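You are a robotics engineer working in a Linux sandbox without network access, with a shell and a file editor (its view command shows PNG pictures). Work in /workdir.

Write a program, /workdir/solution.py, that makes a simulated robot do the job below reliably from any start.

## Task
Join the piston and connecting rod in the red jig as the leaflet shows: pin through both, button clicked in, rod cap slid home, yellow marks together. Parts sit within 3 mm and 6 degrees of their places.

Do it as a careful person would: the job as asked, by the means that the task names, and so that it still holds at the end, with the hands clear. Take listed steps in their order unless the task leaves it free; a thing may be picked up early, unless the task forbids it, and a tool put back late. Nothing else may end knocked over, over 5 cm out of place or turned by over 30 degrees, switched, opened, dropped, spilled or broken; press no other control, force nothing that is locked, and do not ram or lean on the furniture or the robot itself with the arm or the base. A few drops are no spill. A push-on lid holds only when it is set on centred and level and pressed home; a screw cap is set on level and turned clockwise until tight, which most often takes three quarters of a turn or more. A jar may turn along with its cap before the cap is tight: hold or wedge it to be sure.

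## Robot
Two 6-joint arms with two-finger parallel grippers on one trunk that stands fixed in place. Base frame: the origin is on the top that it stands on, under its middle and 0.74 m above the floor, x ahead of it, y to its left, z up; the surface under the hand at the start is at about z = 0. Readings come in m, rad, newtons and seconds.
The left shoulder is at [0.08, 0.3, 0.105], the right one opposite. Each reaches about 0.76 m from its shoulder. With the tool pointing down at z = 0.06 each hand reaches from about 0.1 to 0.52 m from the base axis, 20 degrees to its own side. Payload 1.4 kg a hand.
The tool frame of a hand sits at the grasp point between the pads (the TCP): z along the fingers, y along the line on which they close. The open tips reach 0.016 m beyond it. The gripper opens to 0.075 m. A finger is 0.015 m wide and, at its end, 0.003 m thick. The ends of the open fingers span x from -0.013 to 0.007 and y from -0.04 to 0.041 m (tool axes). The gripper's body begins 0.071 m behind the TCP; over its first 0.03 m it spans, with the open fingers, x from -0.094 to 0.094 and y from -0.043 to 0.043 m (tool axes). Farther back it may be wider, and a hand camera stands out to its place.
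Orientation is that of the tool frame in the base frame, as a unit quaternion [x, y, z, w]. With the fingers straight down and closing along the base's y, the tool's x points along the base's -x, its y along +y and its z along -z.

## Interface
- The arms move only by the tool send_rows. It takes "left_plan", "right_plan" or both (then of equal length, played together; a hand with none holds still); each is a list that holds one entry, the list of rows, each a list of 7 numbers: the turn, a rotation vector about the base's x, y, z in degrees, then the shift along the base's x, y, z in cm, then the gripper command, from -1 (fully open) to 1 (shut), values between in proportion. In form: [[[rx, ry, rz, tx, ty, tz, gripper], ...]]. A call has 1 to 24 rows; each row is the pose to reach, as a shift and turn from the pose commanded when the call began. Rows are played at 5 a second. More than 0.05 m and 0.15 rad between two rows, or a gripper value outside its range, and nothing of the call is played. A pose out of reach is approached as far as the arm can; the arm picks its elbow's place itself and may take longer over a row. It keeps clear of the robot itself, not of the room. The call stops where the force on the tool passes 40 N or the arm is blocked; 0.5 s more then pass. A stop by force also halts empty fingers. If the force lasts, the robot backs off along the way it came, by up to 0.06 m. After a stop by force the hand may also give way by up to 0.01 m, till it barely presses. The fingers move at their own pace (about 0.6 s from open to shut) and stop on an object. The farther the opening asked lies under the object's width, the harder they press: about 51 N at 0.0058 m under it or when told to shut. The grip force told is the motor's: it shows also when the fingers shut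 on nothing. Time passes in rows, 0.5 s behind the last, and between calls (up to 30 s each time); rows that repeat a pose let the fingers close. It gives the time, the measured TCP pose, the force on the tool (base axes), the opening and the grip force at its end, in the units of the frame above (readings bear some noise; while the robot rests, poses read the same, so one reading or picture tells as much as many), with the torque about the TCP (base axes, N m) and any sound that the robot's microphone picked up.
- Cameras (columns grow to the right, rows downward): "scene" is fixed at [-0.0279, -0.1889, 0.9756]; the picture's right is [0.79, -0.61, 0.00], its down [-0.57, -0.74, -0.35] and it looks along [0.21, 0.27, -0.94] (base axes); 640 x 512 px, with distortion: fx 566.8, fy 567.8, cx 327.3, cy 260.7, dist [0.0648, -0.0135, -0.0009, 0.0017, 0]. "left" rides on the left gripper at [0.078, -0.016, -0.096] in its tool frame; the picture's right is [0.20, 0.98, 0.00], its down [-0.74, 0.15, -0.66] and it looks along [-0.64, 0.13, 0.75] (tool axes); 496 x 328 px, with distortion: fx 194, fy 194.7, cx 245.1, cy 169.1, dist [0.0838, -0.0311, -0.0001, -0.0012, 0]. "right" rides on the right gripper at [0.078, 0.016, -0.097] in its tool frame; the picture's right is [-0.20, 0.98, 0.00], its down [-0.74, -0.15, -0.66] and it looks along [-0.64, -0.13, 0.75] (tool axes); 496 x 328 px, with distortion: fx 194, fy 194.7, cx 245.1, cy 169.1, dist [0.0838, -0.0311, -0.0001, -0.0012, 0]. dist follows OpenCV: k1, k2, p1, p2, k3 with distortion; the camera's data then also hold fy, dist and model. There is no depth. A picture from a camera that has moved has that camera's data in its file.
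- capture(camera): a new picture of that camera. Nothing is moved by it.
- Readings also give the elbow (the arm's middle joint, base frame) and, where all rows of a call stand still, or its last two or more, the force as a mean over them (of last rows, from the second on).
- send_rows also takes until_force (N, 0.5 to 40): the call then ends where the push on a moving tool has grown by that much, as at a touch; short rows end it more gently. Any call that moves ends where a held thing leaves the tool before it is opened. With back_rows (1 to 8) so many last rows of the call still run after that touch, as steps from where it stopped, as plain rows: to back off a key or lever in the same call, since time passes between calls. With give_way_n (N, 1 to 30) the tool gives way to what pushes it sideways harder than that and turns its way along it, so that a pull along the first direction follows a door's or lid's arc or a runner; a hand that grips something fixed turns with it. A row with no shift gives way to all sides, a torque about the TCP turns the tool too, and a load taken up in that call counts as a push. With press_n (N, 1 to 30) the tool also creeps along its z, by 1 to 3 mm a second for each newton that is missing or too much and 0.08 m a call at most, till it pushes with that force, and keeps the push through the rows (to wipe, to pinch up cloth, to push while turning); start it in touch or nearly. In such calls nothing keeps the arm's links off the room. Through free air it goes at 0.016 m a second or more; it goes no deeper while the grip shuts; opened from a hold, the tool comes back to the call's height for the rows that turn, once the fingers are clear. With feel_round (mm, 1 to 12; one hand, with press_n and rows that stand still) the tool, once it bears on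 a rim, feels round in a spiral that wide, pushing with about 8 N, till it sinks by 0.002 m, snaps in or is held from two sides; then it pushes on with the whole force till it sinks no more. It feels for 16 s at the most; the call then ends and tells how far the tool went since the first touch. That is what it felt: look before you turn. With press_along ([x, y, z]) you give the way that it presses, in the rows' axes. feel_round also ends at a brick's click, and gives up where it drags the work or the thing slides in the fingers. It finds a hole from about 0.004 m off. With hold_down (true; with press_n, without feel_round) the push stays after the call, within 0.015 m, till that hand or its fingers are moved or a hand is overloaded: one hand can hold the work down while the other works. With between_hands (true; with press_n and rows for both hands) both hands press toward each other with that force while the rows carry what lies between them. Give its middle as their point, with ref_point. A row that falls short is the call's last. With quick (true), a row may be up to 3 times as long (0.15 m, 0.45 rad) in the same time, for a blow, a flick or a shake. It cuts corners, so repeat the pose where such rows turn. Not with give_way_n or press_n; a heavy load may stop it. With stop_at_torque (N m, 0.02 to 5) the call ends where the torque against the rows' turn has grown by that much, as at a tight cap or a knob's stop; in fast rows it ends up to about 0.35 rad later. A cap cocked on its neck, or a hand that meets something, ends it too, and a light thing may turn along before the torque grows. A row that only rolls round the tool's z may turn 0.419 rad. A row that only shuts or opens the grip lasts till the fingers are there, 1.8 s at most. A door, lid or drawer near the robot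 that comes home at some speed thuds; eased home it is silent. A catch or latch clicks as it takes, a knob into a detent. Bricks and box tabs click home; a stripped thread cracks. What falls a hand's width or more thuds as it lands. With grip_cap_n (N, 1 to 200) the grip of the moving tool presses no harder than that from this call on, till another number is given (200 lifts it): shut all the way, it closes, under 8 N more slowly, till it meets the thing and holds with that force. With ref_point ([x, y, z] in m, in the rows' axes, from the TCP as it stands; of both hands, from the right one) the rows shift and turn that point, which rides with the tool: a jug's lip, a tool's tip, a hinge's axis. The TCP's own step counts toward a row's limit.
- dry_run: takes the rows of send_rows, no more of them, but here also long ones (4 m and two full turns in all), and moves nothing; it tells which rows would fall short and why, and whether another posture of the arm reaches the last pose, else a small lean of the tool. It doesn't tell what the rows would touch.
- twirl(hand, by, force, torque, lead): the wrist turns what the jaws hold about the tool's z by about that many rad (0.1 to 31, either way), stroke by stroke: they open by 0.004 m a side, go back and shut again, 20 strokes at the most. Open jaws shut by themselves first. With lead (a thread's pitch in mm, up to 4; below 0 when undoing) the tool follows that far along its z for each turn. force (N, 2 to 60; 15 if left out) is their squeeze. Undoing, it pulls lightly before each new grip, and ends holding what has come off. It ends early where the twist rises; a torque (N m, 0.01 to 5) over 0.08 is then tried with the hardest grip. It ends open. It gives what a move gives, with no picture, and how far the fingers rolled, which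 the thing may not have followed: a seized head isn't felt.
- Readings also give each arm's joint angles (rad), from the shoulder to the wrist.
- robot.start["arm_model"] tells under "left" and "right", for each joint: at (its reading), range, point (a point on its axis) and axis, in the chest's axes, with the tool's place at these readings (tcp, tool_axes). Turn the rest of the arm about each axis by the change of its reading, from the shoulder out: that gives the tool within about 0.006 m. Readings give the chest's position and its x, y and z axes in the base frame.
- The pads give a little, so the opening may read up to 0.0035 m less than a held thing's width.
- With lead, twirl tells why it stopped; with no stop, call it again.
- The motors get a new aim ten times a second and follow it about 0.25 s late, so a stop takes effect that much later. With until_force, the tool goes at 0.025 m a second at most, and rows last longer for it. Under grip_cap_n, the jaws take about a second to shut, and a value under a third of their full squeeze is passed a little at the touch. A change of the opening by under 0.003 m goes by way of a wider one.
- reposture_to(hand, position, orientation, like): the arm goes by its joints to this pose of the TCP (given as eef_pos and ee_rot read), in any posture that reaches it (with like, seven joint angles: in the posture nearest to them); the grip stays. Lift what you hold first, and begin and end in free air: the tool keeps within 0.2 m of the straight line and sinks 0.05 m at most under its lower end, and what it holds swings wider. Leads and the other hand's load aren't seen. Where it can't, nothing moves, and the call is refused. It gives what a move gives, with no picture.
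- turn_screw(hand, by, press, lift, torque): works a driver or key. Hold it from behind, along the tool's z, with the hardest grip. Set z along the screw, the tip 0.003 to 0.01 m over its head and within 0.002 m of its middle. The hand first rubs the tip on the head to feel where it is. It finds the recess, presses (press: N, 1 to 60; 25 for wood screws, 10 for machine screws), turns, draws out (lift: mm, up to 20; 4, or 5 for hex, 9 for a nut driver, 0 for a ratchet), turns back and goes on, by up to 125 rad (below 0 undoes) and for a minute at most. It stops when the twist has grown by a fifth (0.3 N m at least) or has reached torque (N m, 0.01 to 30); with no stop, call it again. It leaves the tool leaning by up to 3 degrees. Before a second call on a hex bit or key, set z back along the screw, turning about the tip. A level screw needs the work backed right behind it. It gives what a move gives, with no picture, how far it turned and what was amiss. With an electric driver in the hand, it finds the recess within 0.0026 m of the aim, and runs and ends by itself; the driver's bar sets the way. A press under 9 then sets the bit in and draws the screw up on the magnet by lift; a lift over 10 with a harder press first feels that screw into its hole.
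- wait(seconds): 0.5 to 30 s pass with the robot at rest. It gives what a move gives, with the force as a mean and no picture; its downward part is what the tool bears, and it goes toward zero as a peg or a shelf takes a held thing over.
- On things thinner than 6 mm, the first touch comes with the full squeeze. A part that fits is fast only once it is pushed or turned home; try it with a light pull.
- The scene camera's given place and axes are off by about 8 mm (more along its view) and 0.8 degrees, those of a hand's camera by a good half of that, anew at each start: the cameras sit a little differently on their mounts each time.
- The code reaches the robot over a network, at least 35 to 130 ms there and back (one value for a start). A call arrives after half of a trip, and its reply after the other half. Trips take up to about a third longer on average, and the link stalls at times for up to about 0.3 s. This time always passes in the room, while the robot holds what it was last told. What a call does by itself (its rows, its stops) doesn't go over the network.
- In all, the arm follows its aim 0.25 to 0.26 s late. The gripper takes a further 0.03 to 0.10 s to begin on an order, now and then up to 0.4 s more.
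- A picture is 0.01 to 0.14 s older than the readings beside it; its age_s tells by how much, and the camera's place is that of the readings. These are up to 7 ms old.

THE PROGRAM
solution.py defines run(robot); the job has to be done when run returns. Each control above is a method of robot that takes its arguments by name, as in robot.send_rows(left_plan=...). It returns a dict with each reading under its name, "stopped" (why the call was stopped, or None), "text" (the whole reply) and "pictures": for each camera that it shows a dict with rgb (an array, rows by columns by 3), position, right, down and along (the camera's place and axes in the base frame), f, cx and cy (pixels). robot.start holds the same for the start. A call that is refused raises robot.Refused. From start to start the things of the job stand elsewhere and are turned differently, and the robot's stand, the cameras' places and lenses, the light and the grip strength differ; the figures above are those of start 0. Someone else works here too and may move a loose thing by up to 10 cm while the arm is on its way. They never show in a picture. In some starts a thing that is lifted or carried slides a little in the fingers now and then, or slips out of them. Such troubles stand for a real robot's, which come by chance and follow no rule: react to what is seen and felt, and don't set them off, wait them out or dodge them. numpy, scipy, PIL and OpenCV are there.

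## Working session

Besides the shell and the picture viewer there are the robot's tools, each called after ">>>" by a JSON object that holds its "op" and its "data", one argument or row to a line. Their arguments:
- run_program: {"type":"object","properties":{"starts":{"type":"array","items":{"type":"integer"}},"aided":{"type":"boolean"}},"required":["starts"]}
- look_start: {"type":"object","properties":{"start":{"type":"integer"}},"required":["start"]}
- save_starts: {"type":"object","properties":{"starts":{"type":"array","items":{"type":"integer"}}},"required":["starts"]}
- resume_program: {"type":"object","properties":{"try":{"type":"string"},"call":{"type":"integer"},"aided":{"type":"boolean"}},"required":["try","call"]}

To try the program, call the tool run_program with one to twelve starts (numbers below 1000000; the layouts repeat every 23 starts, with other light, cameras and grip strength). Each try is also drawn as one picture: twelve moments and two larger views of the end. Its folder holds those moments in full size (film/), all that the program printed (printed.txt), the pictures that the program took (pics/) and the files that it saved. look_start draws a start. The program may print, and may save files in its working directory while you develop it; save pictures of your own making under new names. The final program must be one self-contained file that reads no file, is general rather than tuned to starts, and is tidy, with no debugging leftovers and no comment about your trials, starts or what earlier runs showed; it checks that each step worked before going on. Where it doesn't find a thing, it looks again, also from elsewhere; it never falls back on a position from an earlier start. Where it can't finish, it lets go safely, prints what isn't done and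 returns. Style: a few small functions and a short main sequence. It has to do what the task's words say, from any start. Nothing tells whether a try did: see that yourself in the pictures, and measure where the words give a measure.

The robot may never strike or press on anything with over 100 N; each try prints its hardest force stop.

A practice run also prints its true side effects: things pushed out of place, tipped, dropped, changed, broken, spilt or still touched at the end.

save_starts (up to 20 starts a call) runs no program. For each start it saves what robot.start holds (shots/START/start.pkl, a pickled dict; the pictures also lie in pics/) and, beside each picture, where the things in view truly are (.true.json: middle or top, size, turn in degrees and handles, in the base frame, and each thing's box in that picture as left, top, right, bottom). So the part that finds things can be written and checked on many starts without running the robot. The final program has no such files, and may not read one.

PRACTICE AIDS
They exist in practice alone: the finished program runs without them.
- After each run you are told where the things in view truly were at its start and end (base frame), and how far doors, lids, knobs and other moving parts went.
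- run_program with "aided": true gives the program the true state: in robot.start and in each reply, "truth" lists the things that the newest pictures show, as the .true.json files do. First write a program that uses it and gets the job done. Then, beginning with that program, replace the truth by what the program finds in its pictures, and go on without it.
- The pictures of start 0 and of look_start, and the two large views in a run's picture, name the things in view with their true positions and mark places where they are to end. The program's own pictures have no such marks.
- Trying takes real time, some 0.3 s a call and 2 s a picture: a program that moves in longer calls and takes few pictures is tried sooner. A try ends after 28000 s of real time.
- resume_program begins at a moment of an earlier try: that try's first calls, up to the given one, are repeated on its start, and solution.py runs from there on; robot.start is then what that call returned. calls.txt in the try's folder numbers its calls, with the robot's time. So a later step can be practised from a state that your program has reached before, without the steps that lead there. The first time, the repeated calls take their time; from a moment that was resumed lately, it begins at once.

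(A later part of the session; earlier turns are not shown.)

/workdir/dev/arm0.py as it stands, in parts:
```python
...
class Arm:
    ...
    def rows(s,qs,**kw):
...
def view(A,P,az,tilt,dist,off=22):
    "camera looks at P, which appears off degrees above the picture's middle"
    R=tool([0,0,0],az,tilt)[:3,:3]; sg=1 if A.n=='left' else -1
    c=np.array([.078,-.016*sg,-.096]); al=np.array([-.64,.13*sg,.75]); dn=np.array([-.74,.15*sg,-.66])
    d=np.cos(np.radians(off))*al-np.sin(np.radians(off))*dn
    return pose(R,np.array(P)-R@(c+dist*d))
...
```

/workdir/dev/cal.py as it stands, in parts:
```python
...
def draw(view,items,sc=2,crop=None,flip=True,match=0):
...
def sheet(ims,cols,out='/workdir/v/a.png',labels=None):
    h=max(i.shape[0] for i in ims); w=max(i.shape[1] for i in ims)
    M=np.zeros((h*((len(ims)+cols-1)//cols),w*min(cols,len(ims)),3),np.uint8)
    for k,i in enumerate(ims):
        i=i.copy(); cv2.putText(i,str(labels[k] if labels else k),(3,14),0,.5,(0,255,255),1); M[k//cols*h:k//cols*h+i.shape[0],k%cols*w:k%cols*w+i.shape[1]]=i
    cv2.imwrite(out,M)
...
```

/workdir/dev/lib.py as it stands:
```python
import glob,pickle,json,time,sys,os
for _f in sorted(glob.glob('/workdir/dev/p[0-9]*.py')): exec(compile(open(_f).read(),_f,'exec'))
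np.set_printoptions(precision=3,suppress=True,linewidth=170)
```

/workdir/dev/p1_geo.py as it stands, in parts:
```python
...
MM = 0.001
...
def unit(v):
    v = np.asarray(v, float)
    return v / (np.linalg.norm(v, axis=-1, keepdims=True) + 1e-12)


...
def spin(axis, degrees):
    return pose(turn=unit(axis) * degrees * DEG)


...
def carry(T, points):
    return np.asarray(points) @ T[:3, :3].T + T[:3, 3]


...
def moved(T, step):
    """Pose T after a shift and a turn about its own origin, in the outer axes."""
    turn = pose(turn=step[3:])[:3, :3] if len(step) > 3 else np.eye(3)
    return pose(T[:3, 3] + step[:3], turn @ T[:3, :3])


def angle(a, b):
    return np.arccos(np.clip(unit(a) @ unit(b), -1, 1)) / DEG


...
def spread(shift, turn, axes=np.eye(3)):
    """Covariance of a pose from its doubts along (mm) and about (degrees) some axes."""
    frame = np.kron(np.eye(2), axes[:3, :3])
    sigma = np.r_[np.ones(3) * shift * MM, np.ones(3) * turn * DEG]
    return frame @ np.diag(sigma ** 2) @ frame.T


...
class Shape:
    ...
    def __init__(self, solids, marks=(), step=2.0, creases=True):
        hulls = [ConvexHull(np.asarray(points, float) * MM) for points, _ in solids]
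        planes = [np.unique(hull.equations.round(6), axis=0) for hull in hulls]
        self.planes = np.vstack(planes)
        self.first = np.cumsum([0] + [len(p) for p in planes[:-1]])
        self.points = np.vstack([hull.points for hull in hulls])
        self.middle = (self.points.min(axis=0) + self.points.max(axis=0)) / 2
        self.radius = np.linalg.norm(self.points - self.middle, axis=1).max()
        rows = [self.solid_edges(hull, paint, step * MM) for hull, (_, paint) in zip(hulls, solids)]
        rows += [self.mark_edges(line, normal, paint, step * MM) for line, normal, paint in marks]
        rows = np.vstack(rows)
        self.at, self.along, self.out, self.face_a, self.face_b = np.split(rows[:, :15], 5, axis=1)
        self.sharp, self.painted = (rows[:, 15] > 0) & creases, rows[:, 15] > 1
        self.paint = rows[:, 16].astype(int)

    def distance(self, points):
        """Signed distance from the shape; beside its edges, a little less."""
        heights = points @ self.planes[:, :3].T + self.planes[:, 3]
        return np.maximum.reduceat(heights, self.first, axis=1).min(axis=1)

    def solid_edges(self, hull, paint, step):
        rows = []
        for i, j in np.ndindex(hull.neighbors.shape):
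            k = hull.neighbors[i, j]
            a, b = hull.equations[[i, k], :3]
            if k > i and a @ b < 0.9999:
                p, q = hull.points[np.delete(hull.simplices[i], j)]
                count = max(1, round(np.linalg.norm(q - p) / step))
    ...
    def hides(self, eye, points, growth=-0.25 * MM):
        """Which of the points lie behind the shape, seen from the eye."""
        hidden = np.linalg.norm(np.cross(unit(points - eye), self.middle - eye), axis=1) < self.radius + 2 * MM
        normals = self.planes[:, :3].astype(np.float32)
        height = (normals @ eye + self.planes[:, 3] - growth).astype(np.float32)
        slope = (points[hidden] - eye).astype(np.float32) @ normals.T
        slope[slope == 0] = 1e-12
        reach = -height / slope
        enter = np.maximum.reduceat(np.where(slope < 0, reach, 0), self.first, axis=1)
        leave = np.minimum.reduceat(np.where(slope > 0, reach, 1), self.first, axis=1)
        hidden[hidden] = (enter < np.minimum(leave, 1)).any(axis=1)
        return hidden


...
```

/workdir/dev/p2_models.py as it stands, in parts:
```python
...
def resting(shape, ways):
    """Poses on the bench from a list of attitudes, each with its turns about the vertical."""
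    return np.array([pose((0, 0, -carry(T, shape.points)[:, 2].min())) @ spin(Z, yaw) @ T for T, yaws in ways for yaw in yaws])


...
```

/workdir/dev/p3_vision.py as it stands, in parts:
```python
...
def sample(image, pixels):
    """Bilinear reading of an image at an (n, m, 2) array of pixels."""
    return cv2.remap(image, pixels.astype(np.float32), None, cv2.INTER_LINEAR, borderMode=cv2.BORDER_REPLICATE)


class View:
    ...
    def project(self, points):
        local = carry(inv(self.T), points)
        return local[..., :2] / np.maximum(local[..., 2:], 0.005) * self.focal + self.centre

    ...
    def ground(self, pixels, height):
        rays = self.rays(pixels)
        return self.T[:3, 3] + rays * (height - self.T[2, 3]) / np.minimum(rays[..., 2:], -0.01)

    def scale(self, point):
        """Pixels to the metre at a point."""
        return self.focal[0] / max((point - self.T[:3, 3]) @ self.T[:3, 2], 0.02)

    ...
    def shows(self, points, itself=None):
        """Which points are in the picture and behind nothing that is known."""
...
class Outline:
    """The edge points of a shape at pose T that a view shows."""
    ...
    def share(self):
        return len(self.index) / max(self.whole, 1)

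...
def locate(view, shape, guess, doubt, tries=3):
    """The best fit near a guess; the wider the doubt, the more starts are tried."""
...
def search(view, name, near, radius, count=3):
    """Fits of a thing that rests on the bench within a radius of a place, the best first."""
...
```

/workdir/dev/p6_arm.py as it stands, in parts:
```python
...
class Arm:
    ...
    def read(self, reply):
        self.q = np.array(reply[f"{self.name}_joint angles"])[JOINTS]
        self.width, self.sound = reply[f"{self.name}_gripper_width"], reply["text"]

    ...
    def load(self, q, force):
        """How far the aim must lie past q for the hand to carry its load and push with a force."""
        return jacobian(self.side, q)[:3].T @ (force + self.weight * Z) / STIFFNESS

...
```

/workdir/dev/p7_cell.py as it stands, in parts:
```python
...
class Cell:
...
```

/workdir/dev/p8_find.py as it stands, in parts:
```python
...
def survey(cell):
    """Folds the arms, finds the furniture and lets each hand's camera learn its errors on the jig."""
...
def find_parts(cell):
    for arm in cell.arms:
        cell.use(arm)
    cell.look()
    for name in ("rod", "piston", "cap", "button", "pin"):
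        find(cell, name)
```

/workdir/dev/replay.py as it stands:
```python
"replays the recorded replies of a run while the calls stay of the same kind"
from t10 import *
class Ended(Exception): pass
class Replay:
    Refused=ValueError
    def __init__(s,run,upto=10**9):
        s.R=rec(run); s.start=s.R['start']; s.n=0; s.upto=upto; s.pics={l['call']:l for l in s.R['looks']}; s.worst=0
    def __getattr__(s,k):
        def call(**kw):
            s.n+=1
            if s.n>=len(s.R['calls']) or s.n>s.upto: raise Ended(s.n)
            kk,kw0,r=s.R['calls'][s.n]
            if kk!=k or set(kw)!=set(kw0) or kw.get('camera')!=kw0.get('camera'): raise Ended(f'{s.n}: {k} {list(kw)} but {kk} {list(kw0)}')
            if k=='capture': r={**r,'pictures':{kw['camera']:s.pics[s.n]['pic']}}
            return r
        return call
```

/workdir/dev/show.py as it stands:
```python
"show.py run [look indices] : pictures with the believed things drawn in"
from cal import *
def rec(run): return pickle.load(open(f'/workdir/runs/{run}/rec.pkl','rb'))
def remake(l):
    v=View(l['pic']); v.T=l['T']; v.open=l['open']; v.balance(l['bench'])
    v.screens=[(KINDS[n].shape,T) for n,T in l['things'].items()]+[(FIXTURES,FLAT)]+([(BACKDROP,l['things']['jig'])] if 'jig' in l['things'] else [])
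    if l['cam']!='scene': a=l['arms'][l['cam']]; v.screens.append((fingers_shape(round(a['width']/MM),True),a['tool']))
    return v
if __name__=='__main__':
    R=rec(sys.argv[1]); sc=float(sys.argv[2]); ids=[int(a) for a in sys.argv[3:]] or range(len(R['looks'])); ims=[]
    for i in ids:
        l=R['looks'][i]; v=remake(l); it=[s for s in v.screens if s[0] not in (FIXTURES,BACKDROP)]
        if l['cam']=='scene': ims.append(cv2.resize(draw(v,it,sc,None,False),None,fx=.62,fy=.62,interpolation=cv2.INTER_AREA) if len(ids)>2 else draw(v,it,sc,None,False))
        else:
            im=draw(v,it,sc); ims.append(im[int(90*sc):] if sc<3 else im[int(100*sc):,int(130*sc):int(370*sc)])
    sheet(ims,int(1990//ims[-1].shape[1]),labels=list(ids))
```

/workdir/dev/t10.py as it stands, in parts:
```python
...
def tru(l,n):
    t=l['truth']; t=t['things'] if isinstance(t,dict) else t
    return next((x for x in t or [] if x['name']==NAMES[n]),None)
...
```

```bash
cd /workdir/dev; python - <<'E'
s=open('p1_geo.py').read()
s=s.replace('''        heights = points @ self.planes[:, :3].T + self.planes[:, 3]
        return np.maximum.reduceat(heights, self.first, axis=1).min(axis=1)
''','''        if len(points) > 4000:
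            return np.concatenate([self.distance(half) for half in np.array_split(points, 2)])
        heights = points @ self.planes[:, :3].T + self.planes[:, 3]
        return np.maximum.reduceat(heights, self.first, axis=1).min(axis=1)
''')
s=s.replace('''        hidden = np.linalg.norm(np.cross(unit(points - eye)''','''        if len(points) > 4000:
            return np.concatenate([self.hides(eye, half, growth) for half in np.array_split(points, 2)])
        hidden = np.linalg.norm(np.cross(unit(points - eye)''')
open('p1_geo.py','w').write(s)
E
cat > t15.py <<'E'
import lib
from replay import *
run=sys.argv[1]; ims=[]; labels=[]; want=sys.argv[2:]
def conf(cell,name,T,c=lib.confirm):
    n0=cell.robot.n; r=c(cell,name,T); L=[l for l in cell.robot.R['looks'] if n0<l['call']<=cell.robot.n]; t=tru(L[-1],name) if L else None
    vs=cell.views[-len(L):] if L else []; mid=carry(T,KINDS[name].shape.middle)
    print(name,mid,t and (t['centre'],t['tilt']),r,[name in v.fits and (round(v.fits[name].score,2),round(v.fits[name].shown,1),round(angle(v.fits[name].T[:3,2],Z))) for v in vs])
    if name in want:
        for v in vs: ims.append(draw(v,[(KINDS[name].shape,v.fits[name].T)] if name in v.fits else [],4 if name!='piston' else 2.5,(mid,40 if name!='piston' else 64))); labels.append(name)
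    return r
lib.confirm=conf
cell=Cell(Replay(run))
try: survey(cell); find_parts(cell)
except (Ended,Setback) as e: print('ended',e)
if ims: sheet(ims,6,f'/workdir/v/{run}.png',labels)
E
export OMP_NUM_THREADS=1; (python t15.py 016_start1 piston > /tmp/a; python t15.py 016_start7 pin piston >> /tmp/a ) & (python t15.py 016_start9 pin button >/tmp/b;  python t15.py 016_start4 button pin >>/tmp/b); wait; cat /tmp/a /tmp/b | sed 's/np.float64//g'; cd ../v; python -c "
import cv2,numpy as np
I=[cv2.imread(f'016_start{s}.png') for s in (1,7,9,4)]; I=[i for i in I if i is not None]
cv2.imwrite('a.png',np.vstack([np.pad(i,((0,0),(0,1920-i.shape[1]),(0,0))) for i in I]))"
```

```text
rod [ 0.384 -0.     0.013] ([0.384, -0.002, 0.01], 0) True [((0.44), 0.9, 1), ((0.57), 0.9, 0)]
piston [0.385 0.234 0.041] ([0.383, 0.226, 0.038], 1) False [((0.26), 1.0, 90)]
piston [ 0.242 -0.287  0.039] ([0.383, 0.226, 0.038], 1) False [((0.2), 0.6, 90)]
piston [ 0.339 -0.004  0.025] ([0.383, 0.226, 0.038], 1) False [((0.19), 0.5, 90)]
piston [ 0.243 -0.241  0.025] ([0.383, 0.226, 0.038], 1) False [((0.18), 0.7, 90)]
piston [0.384 0.226 0.042] ([0.383, 0.226, 0.038], 1) False [((0.25), 1.0, 90)]
piston [ 0.236 -0.28   0.025] ([0.383, 0.226, 0.038], 1) False [((0.15), 0.9, 37)]
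ended the piston is nowhere to be seen
rod [0.347 0.109 0.007] ([0.361, 0.106, 0.01], 0) True [((0.48), 0.9, 2), ((0.49), 0.9, 1)]
piston [0.344 0.426 0.039] ([0.392, 0.494, 0.038], 97) False [((0.32), 0.6, 90)]
piston [0.37  0.494 0.038] ([0.392, 0.494, 0.038], 97) True [((0.5), 1.0, 97), ((0.57), 1.0, 97)]
cap [ 0.248 -0.244  0.01 ] ([0.257, -0.256, 0.01], 0) True [((0.48), 1.0, 1), ((0.5), 1.0, 0)]
button [0.174 0.103 0.008] ([0.187, 0.102, 0.008], 3) True [((0.68), 1.0, 0)]
pin [0.343 0.416 0.01 ] ([0.044, -0.071, 0.024], 0) True [((0.6), 0.8, 90), ((0.5), 0.5, 90)]
rod [0.235 0.044 0.01 ] ([0.246, 0.047, 0.01], 0) False [((0.32), 0.9, 0)]
rod [0.235 0.044 0.01 ] ([0.246, 0.047, 0.01], 0) True [((0.48), 0.8, 1), ((0.58), 1.0, 1)]
piston [0.112 0.159 0.039] ([0.12, 0.161, 0.038], 1) True [((0.6), 1.0, 2)]
cap [ 0.585 -0.256  0.009] ([0.602, -0.25, 0.01], 0) True [((0.44), 1.0, 1), ((0.53), 1.0, 1)]
button [ 0.357 -0.094  0.011] ([0.363, -0.043, 0.008], 180) True [((0.69), 1.0, 0)]
pin [ 0.387 -0.298  0.009] ([0.409, -0.291, 0.009], 90) False [((0.36), 1.0, 90)]
pin [ 0.02  -0.219  0.009] ([0.409, -0.291, 0.009], 90) False [False]
pin [ 0.003 -0.269  0.009] None False []
pin [ 0.572 -0.28   0.01 ] ([0.409, -0.291, 0.009], 90) False [((0.36), 0.7, 90)]
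pin [ 0.389 -0.294  0.009] ([0.409, -0.291, 0.009], 90) False [((0.37), 1.0, 90)]
pin [ 0.576 -0.274  0.01 ] ([0.409, -0.291, 0.009], 90) False [((0.27), 0.9, 0)]
pin [ 0.003 -0.269  0.009] None False []
ended the pin is nowhere to be seen
rod [0.37  0.143 0.011] ([0.368, 0.143, 0.01], 0) False [((0.32), 0.9, 1)]
rod [0.363 0.143 0.011] ([0.368, 0.143, 0.01], 0) True [((0.49), 0.9, 1), ((0.62), 1.0, 0)]
piston [0.144 0.14  0.039] ([0.154, 0.143, 0.038], 38) False [((0.21), 1.0, 91)]
piston [ 0.244 -0.153  0.025] ([0.154, 0.143, 0.038], 38) False [((0.11), 1.0, 2)]
piston [0.278 0.431 0.039] ([0.154, 0.143, 0.038], 38) False [((0.18), 1.0, 92)]
piston [0.279 0.4   0.039] ([0.154, 0.143, 0.038], 38) False [False]
piston [0.143 0.139 0.039] ([0.154, 0.143, 0.038], 38) True [((0.5), 1.0, 37), ((0.51), 1.0, 37)]
cap [ 0.167 -0.051  0.008] ([0.173, -0.051, 0.01], 0) False [((0.37), 1.0, 0)]
cap [ 0.156 -0.103  0.01 ] ([0.173, -0.051, 0.01], 0) True [((0.61), 1.0, 0)]
button [ 0.32  -0.242  0.007] ([0.292, -0.325, 0.008], 0) False [False]
button [ 0.293 -0.319  0.007] ([0.289, -0.334, 0.008], 0) True [((0.66), 1.0, 0)]
pin [ 0.153 -0.184  0.024] ([0.157, -0.182, 0.024], 0) True [((0.55), 1.0, 0), ((0.49), 1.0, 0)]
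```

View /workdir/v/a.png

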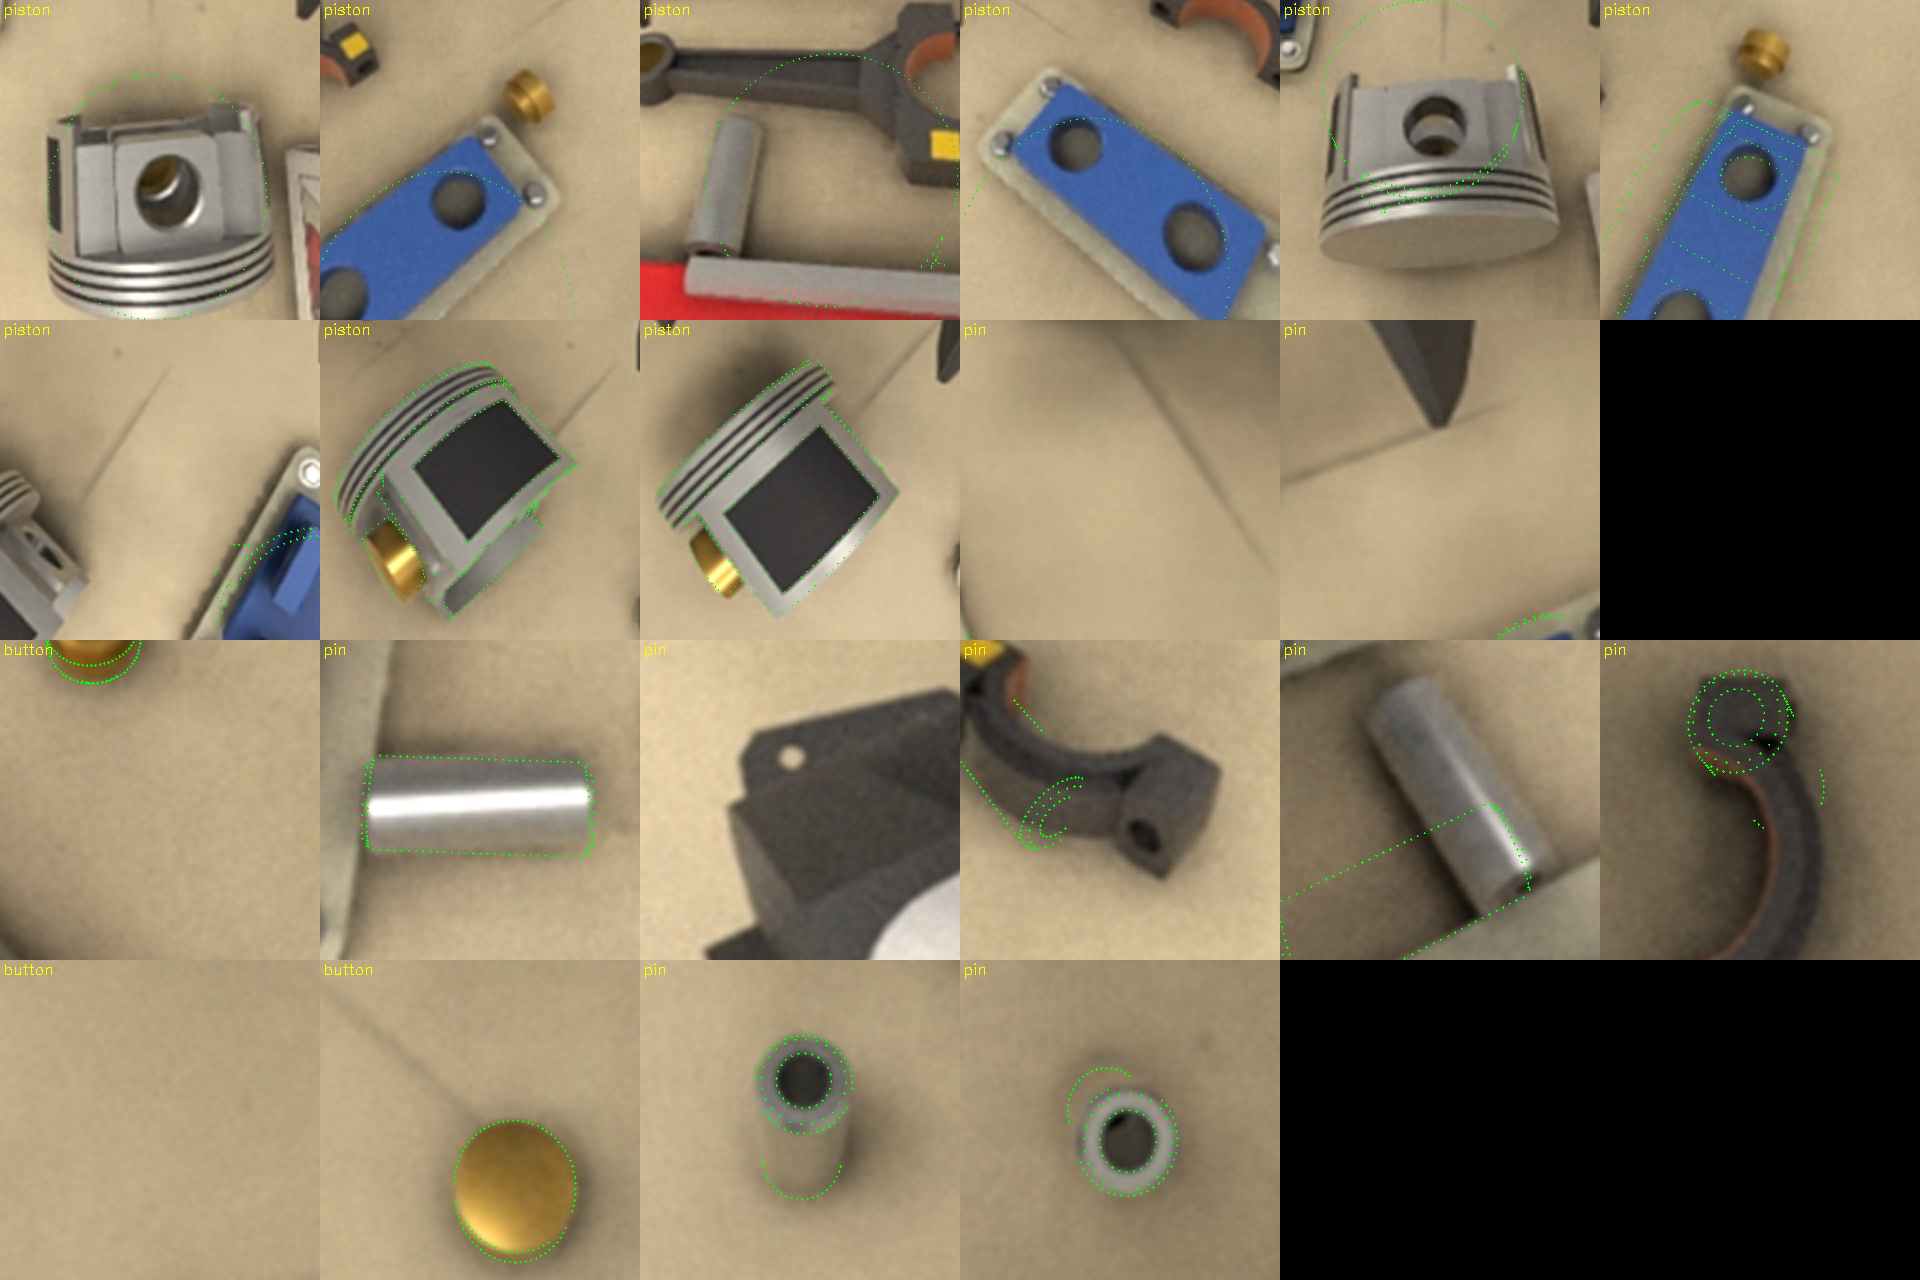

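```bash
cd /workdir/dev; python - <<'E'
s=open('p1_geo.py').read()
s=s.replace('''        self.paint = rows[:, 16].astype(int)
''','''        self.paint = rows[:, 16].astype(int)
        self.skin, self.skin_normal = self.surface(hulls)

    def surface(self, hulls, count=500):
        """Points strewn over the outside, and their normals."""
        corners = np.vstack([hull.points[hull.simplices] for hull in hulls])
        normals = np.vstack([hull.equations[:, :3] for hull in hulls])
        areas = np.linalg.norm(np.cross(corners[:, 1] - corners[:, 0], corners[:, 2] - corners[:, 0]), axis=1)
        dice = np.random.default_rng(0)
        chosen = dice.choice(len(areas), count, p=areas / areas.sum())
        points = np.einsum("ij,ijk->ik", dice.dirichlet((1, 1, 1), count), corners[chosen])
        outside = self.distance(points + 0.2 * MM * normals[chosen]) > 0
        return points[outside], normals[chosen][outside]
''')
open('p1_geo.py','w').write(s)
E
cat > ds.py <<'E'
"oracle poses of the parts in the recorded views"
from t10 import *
def oracle(v,n,t):
    k=KINDS[n]; c=np.array(t['centre']); tilt=t['tilt']; y=t['yaw']; A=[]
    if n in('rod','cap'): A=[spin(Z,y)]
    elif n=='piston': A=[spin(Z,y)@spin(X,s*tilt) for s in (1,-1)] if c[2]>.03 else [spin(Z,y+d)@spin(Y,90) for d in (0,90,180,270)]
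    elif tilt<10 or tilt>170: A=[spin(Y,180*(tilt>90))]
    else: A=[spin(Z,a)@spin(Y,tilt) for a in range(0,360 if n=='button' else 180,30)]
    best=None
    for T in A:
        T=resting(k.shape,[(T,[0])])[0]; T=moved(T,(c-carry(T,k.shape.middle))*(1,1,0))
        if Outline(v,k.shape,T,100).share()<.55: continue
        f=locate(v,k.shape,T,spread((9,9,2),(1,1,4 if len(A)<5 else 12)),5)
        if f.shown>.55 and (best is None or f.merit>best.merit): best=f
    return best
if __name__=='__main__':
    runs=sorted(r.split('/')[-2] for r in glob.glob('/workdir/runs/01[3-6]*/rec.pkl') if '014_start5' not in r and '015_start21' not in r)[int(sys.argv[1])::2]; out=[]
    for run in runs:
        R=rec(run)
        for i,l in enumerate(R['looks']):
            if 'jig' not in l['things'] or i<4: continue
            l={**l,'things':{n:T for n,T in l['things'].items() if n not in PARTS}}; v=remake(l); O={}
            for n in PARTS:
                t=tru(l,n)
                if t and KINDS[n].shape.radius*v.scale(np.array(t['centre']))>8:
                    f=oracle(v,n,t)
                    if f: O[n]=(f.T,f.score,f.shown)
            if O: out.append(dict(run=run,i=i,l={k:l[k] for k in('pic','T','open','bench','things','cam','arms','truth')},O=O))
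    pickle.dump(out,open(f'/tmp/ds{sys.argv[1]}.pkl','wb')); print(len(out))
E
export OMP_NUM_THREADS=1; time (python ds.py 0 & python ds.py 1; wait)
```

```text
179
188
real	2m58.581s
user	5m21.676s
sys	0m14.725s
```

```bash
cd /workdir/dev; cat > t16.py <<'E'
from t10 import *
BODY=dict(piston=METAL,pin=METAL,rod=DARK,cap=DARK,button=BRASS)
def feats(view,n,T):
    shape=KINDS[n].shape; eye=carry(inv(T),view.T[:3,3]); sight=unit(eye-shape.skin); facing=(sight*shape.skin_normal).sum(1)
    mirror=2*facing[:,None]*shape.skin_normal-sight
    P=shape.skin[(facing>.25)&((BODY[n]!=METAL)|(mirror@T[2,:3]>.3))]; P=carry(T,P[~shape.hides(eye,P)]); P=P[view.shows(P,shape)]
    if len(P)<3: return 0,0,0,0,0
    px=view.project(P)[None]; ins=sample(view.paints[BODY[n]],px).mean(); st=sample(view.paints[STEEL],px).mean()
    line=Outline(view,shape,T,150); sc=view.scale(T[:3,3]); out=line.pixels+line.normal*(2+.004*sc); G=view.ground(out,0)
    free=~shape.hides(eye,carry(inv(T),G),2*MM); bare=view.shows(G,shape)
    ar=sample(view.paints[BODY[n]],out[free&bare][None]).mean() if (free&bare).any() else 1
    return ins,st,ar,bare[free].mean() if free.any() else 0,view.shows(view.ground(px[0],0),shape).mean()
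if __name__=='__main__':
    D=pickle.load(open(f'/tmp/ds{sys.argv[1]}.pkl','rb')); rows=[]
    for d in D[::2]:
        v=remake(d['l']); base=list(v.screens); J=d['l']['things']['jig']
        for k,n in enumerate(("rod","piston","cap","button","pin")):
            v.screens=base+[(KINDS[m].shape,d['O'][m][0]) for m in ("rod","piston","cap","button","pin")[:k] if m in d['O']]
            if n in d['O']:
                T,s,sh=d['O'][n]; rows.append((n,1,d['run'],d['i'],d['l']['cam'],v.scale(T[:3,3]),s,sh,*feats(v,n,T),T))
            t=tru(d['l'],n)
            for f in search(v,n,carry(J,(.07,0,0)),.6,3):
                e=np.linalg.norm(carry(f.T,KINDS[n].shape.middle)-t['centre']) if t else 1
                pts=carry(f.T,KINDS[n].shape.at[::5]); dep=np.min([s.distance(carry(inv(B),pts)) for s,B in v.screens],axis=0)
                if np.mean(dep<-2*MM)<.12 and f.shown>0: rows.append((n,0 if e>.035 else 2,d['run'],d['i'],d['l']['cam'],v.scale(f.T[:3,3]),f.score,f.shown,*feats(v,n,f.T),f.T))
    pickle.dump(rows,open(f'/tmp/rows{sys.argv[1]}.pkl','wb'))
E
export OMP_NUM_THREADS=1; time (python t16.py 0 & python t16.py 1; wait); cat > t17.py <<'E'
from t10 import *
rows=sum((pickle.load(open(f'/tmp/rows{k}.pkl','rb')) for k in (0,1)),[]); ims=[]
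for fx in (lambda r:r[8]-r[10],lambda r:r[9],lambda r:r[11]):
  for n in PARTS:
    im=np.full((360,380,3),255,np.uint8)
    for k in range(11): cv2.line(im,(38*k,0),(38*k,360),(225,225,225)); cv2.line(im,(0,340-32*k),(380,340-32*k),(225,225,225))
    for r in rows:
        if r[0]==n and r[1]<2: cv2.circle(im,(int(r[6]*380),int(340-320*fx(r))),3,(0,150,0) if r[1] else (0,0,255),-1 if r[5]>750 else 1)
    ims.append(im)
sheet(ims,5,labels=PARTS*3)
E
python t17.py
```

```text
real	5m49.061s
user	11m5.834s
sys	0m0.958s
```

View /workdir/v/a.png

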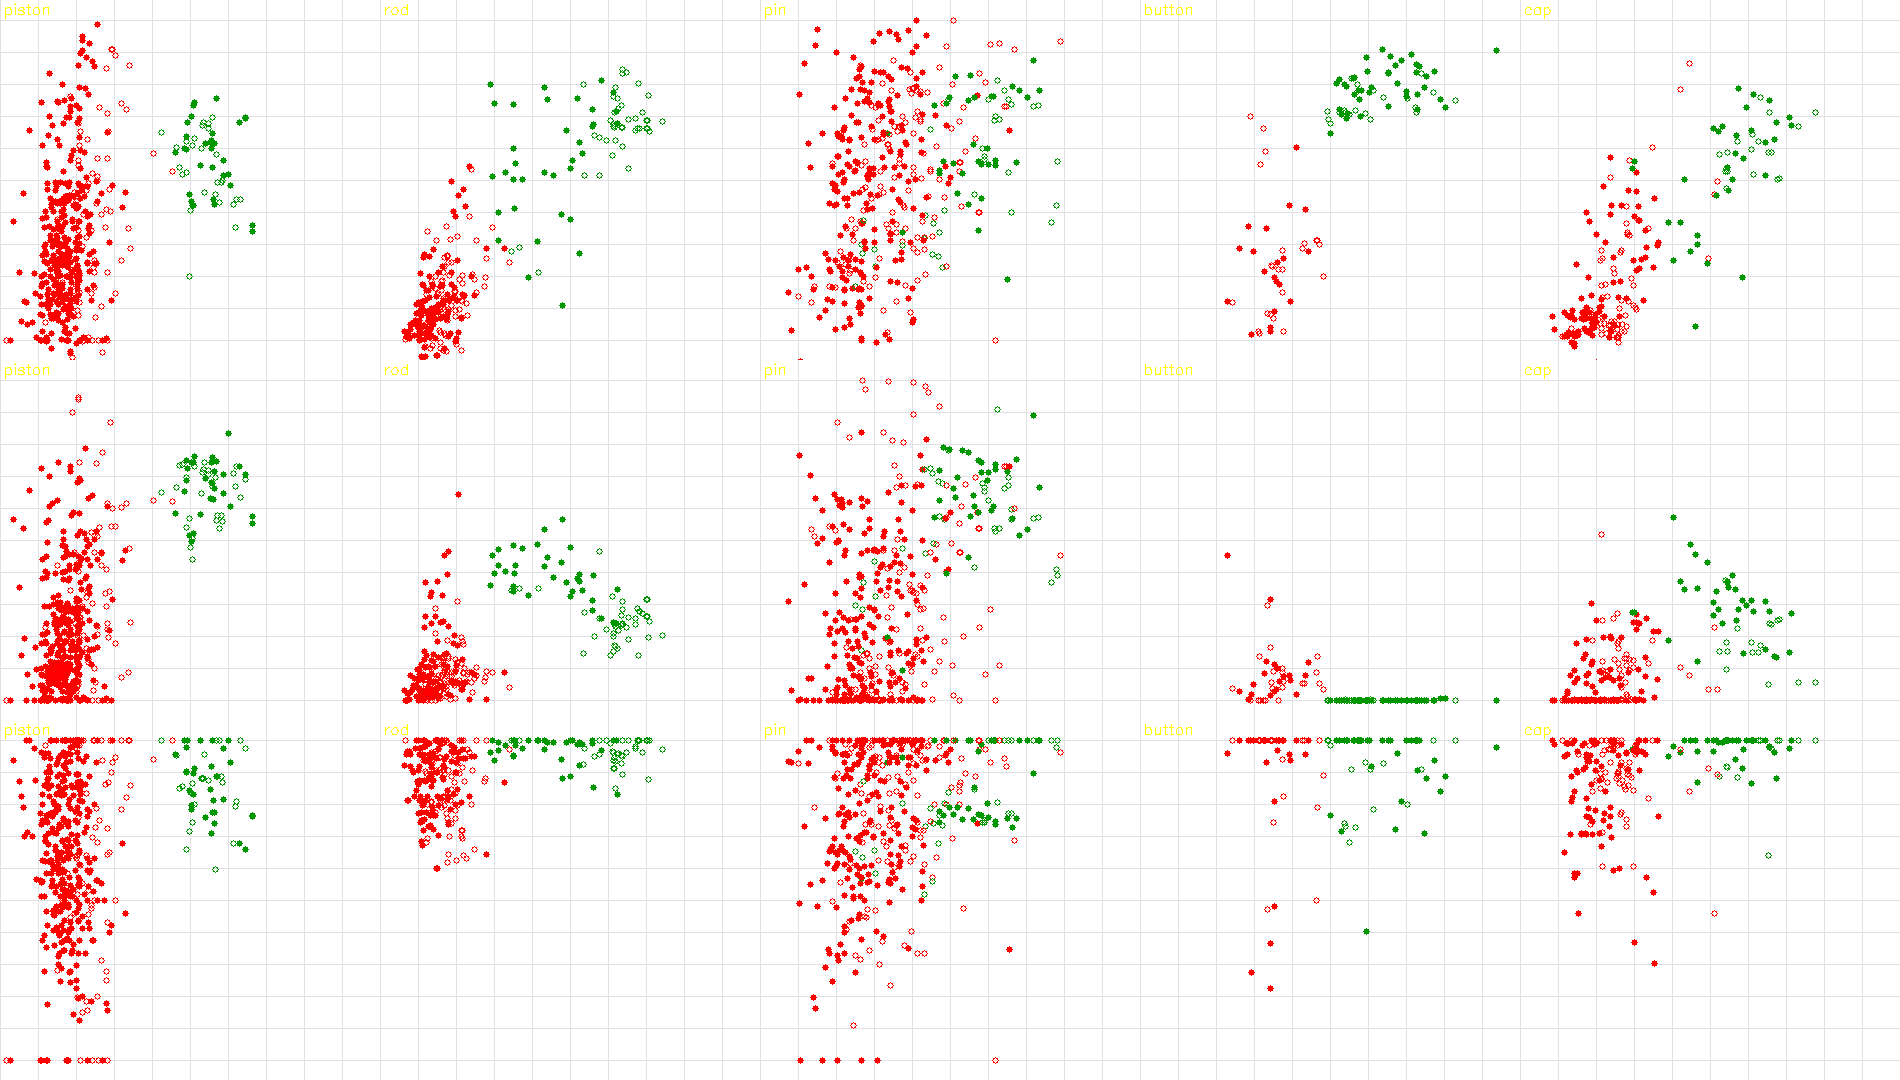

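```bash
cd /workdir/dev; cat > t18.py <<'E'
from t10 import *
rows=sum((pickle.load(open(f'/tmp/rows{k}.pkl','rb')) for k in (0,1)),[]); D={(d['run'],d['i']):d for k in (0,1) for d in pickle.load(open(f'/tmp/ds{k}.pkl','rb'))}
def pic(r,half,size):
    v=remake(D[r[2],r[3]]['l']); T=r[-1]; h=int(half*r[5])+3; im=draw(v,[(KINDS[r[0]].shape,T)],size/2/h,(carry(T,KINDS[r[0]].shape.middle),h)); return im
sel=sorted([r for r in rows if r[0]=='pin' and r[1]==0],key=lambda r:-r[6]-.5*r[9])[:16]+sorted([r for r in rows if r[0]=='pin' and r[1]==1],key=lambda r:r[6]+.5*r[9])[:16:2]
sheet([pic(r,.04,240) for r in sel],8,labels=[f'{r[1]} {r[6]:.2f} {r[9]:.2f} {r[2][9:]}' for r in sel])
sel=sorted([r for r in rows if r[0]=='rod' and r[1]==1 and r[5]>750],key=lambda r:r[6])[:6:2]+sorted([r for r in rows if r[0]=='cap' and r[1]==1 and r[5]>750],key=lambda r:r[6])[:6:2]
sheet([pic(r,.1 if r[0]=='rod' else .05,640) for r in sel],3,'/workdir/v/b.png',labels=[f'{r[1]} {r[6]:.2f} {r[9]:.2f} {r[2][9:]}' for r in sel])
E
python t18.py
```

```text
(no output)
```

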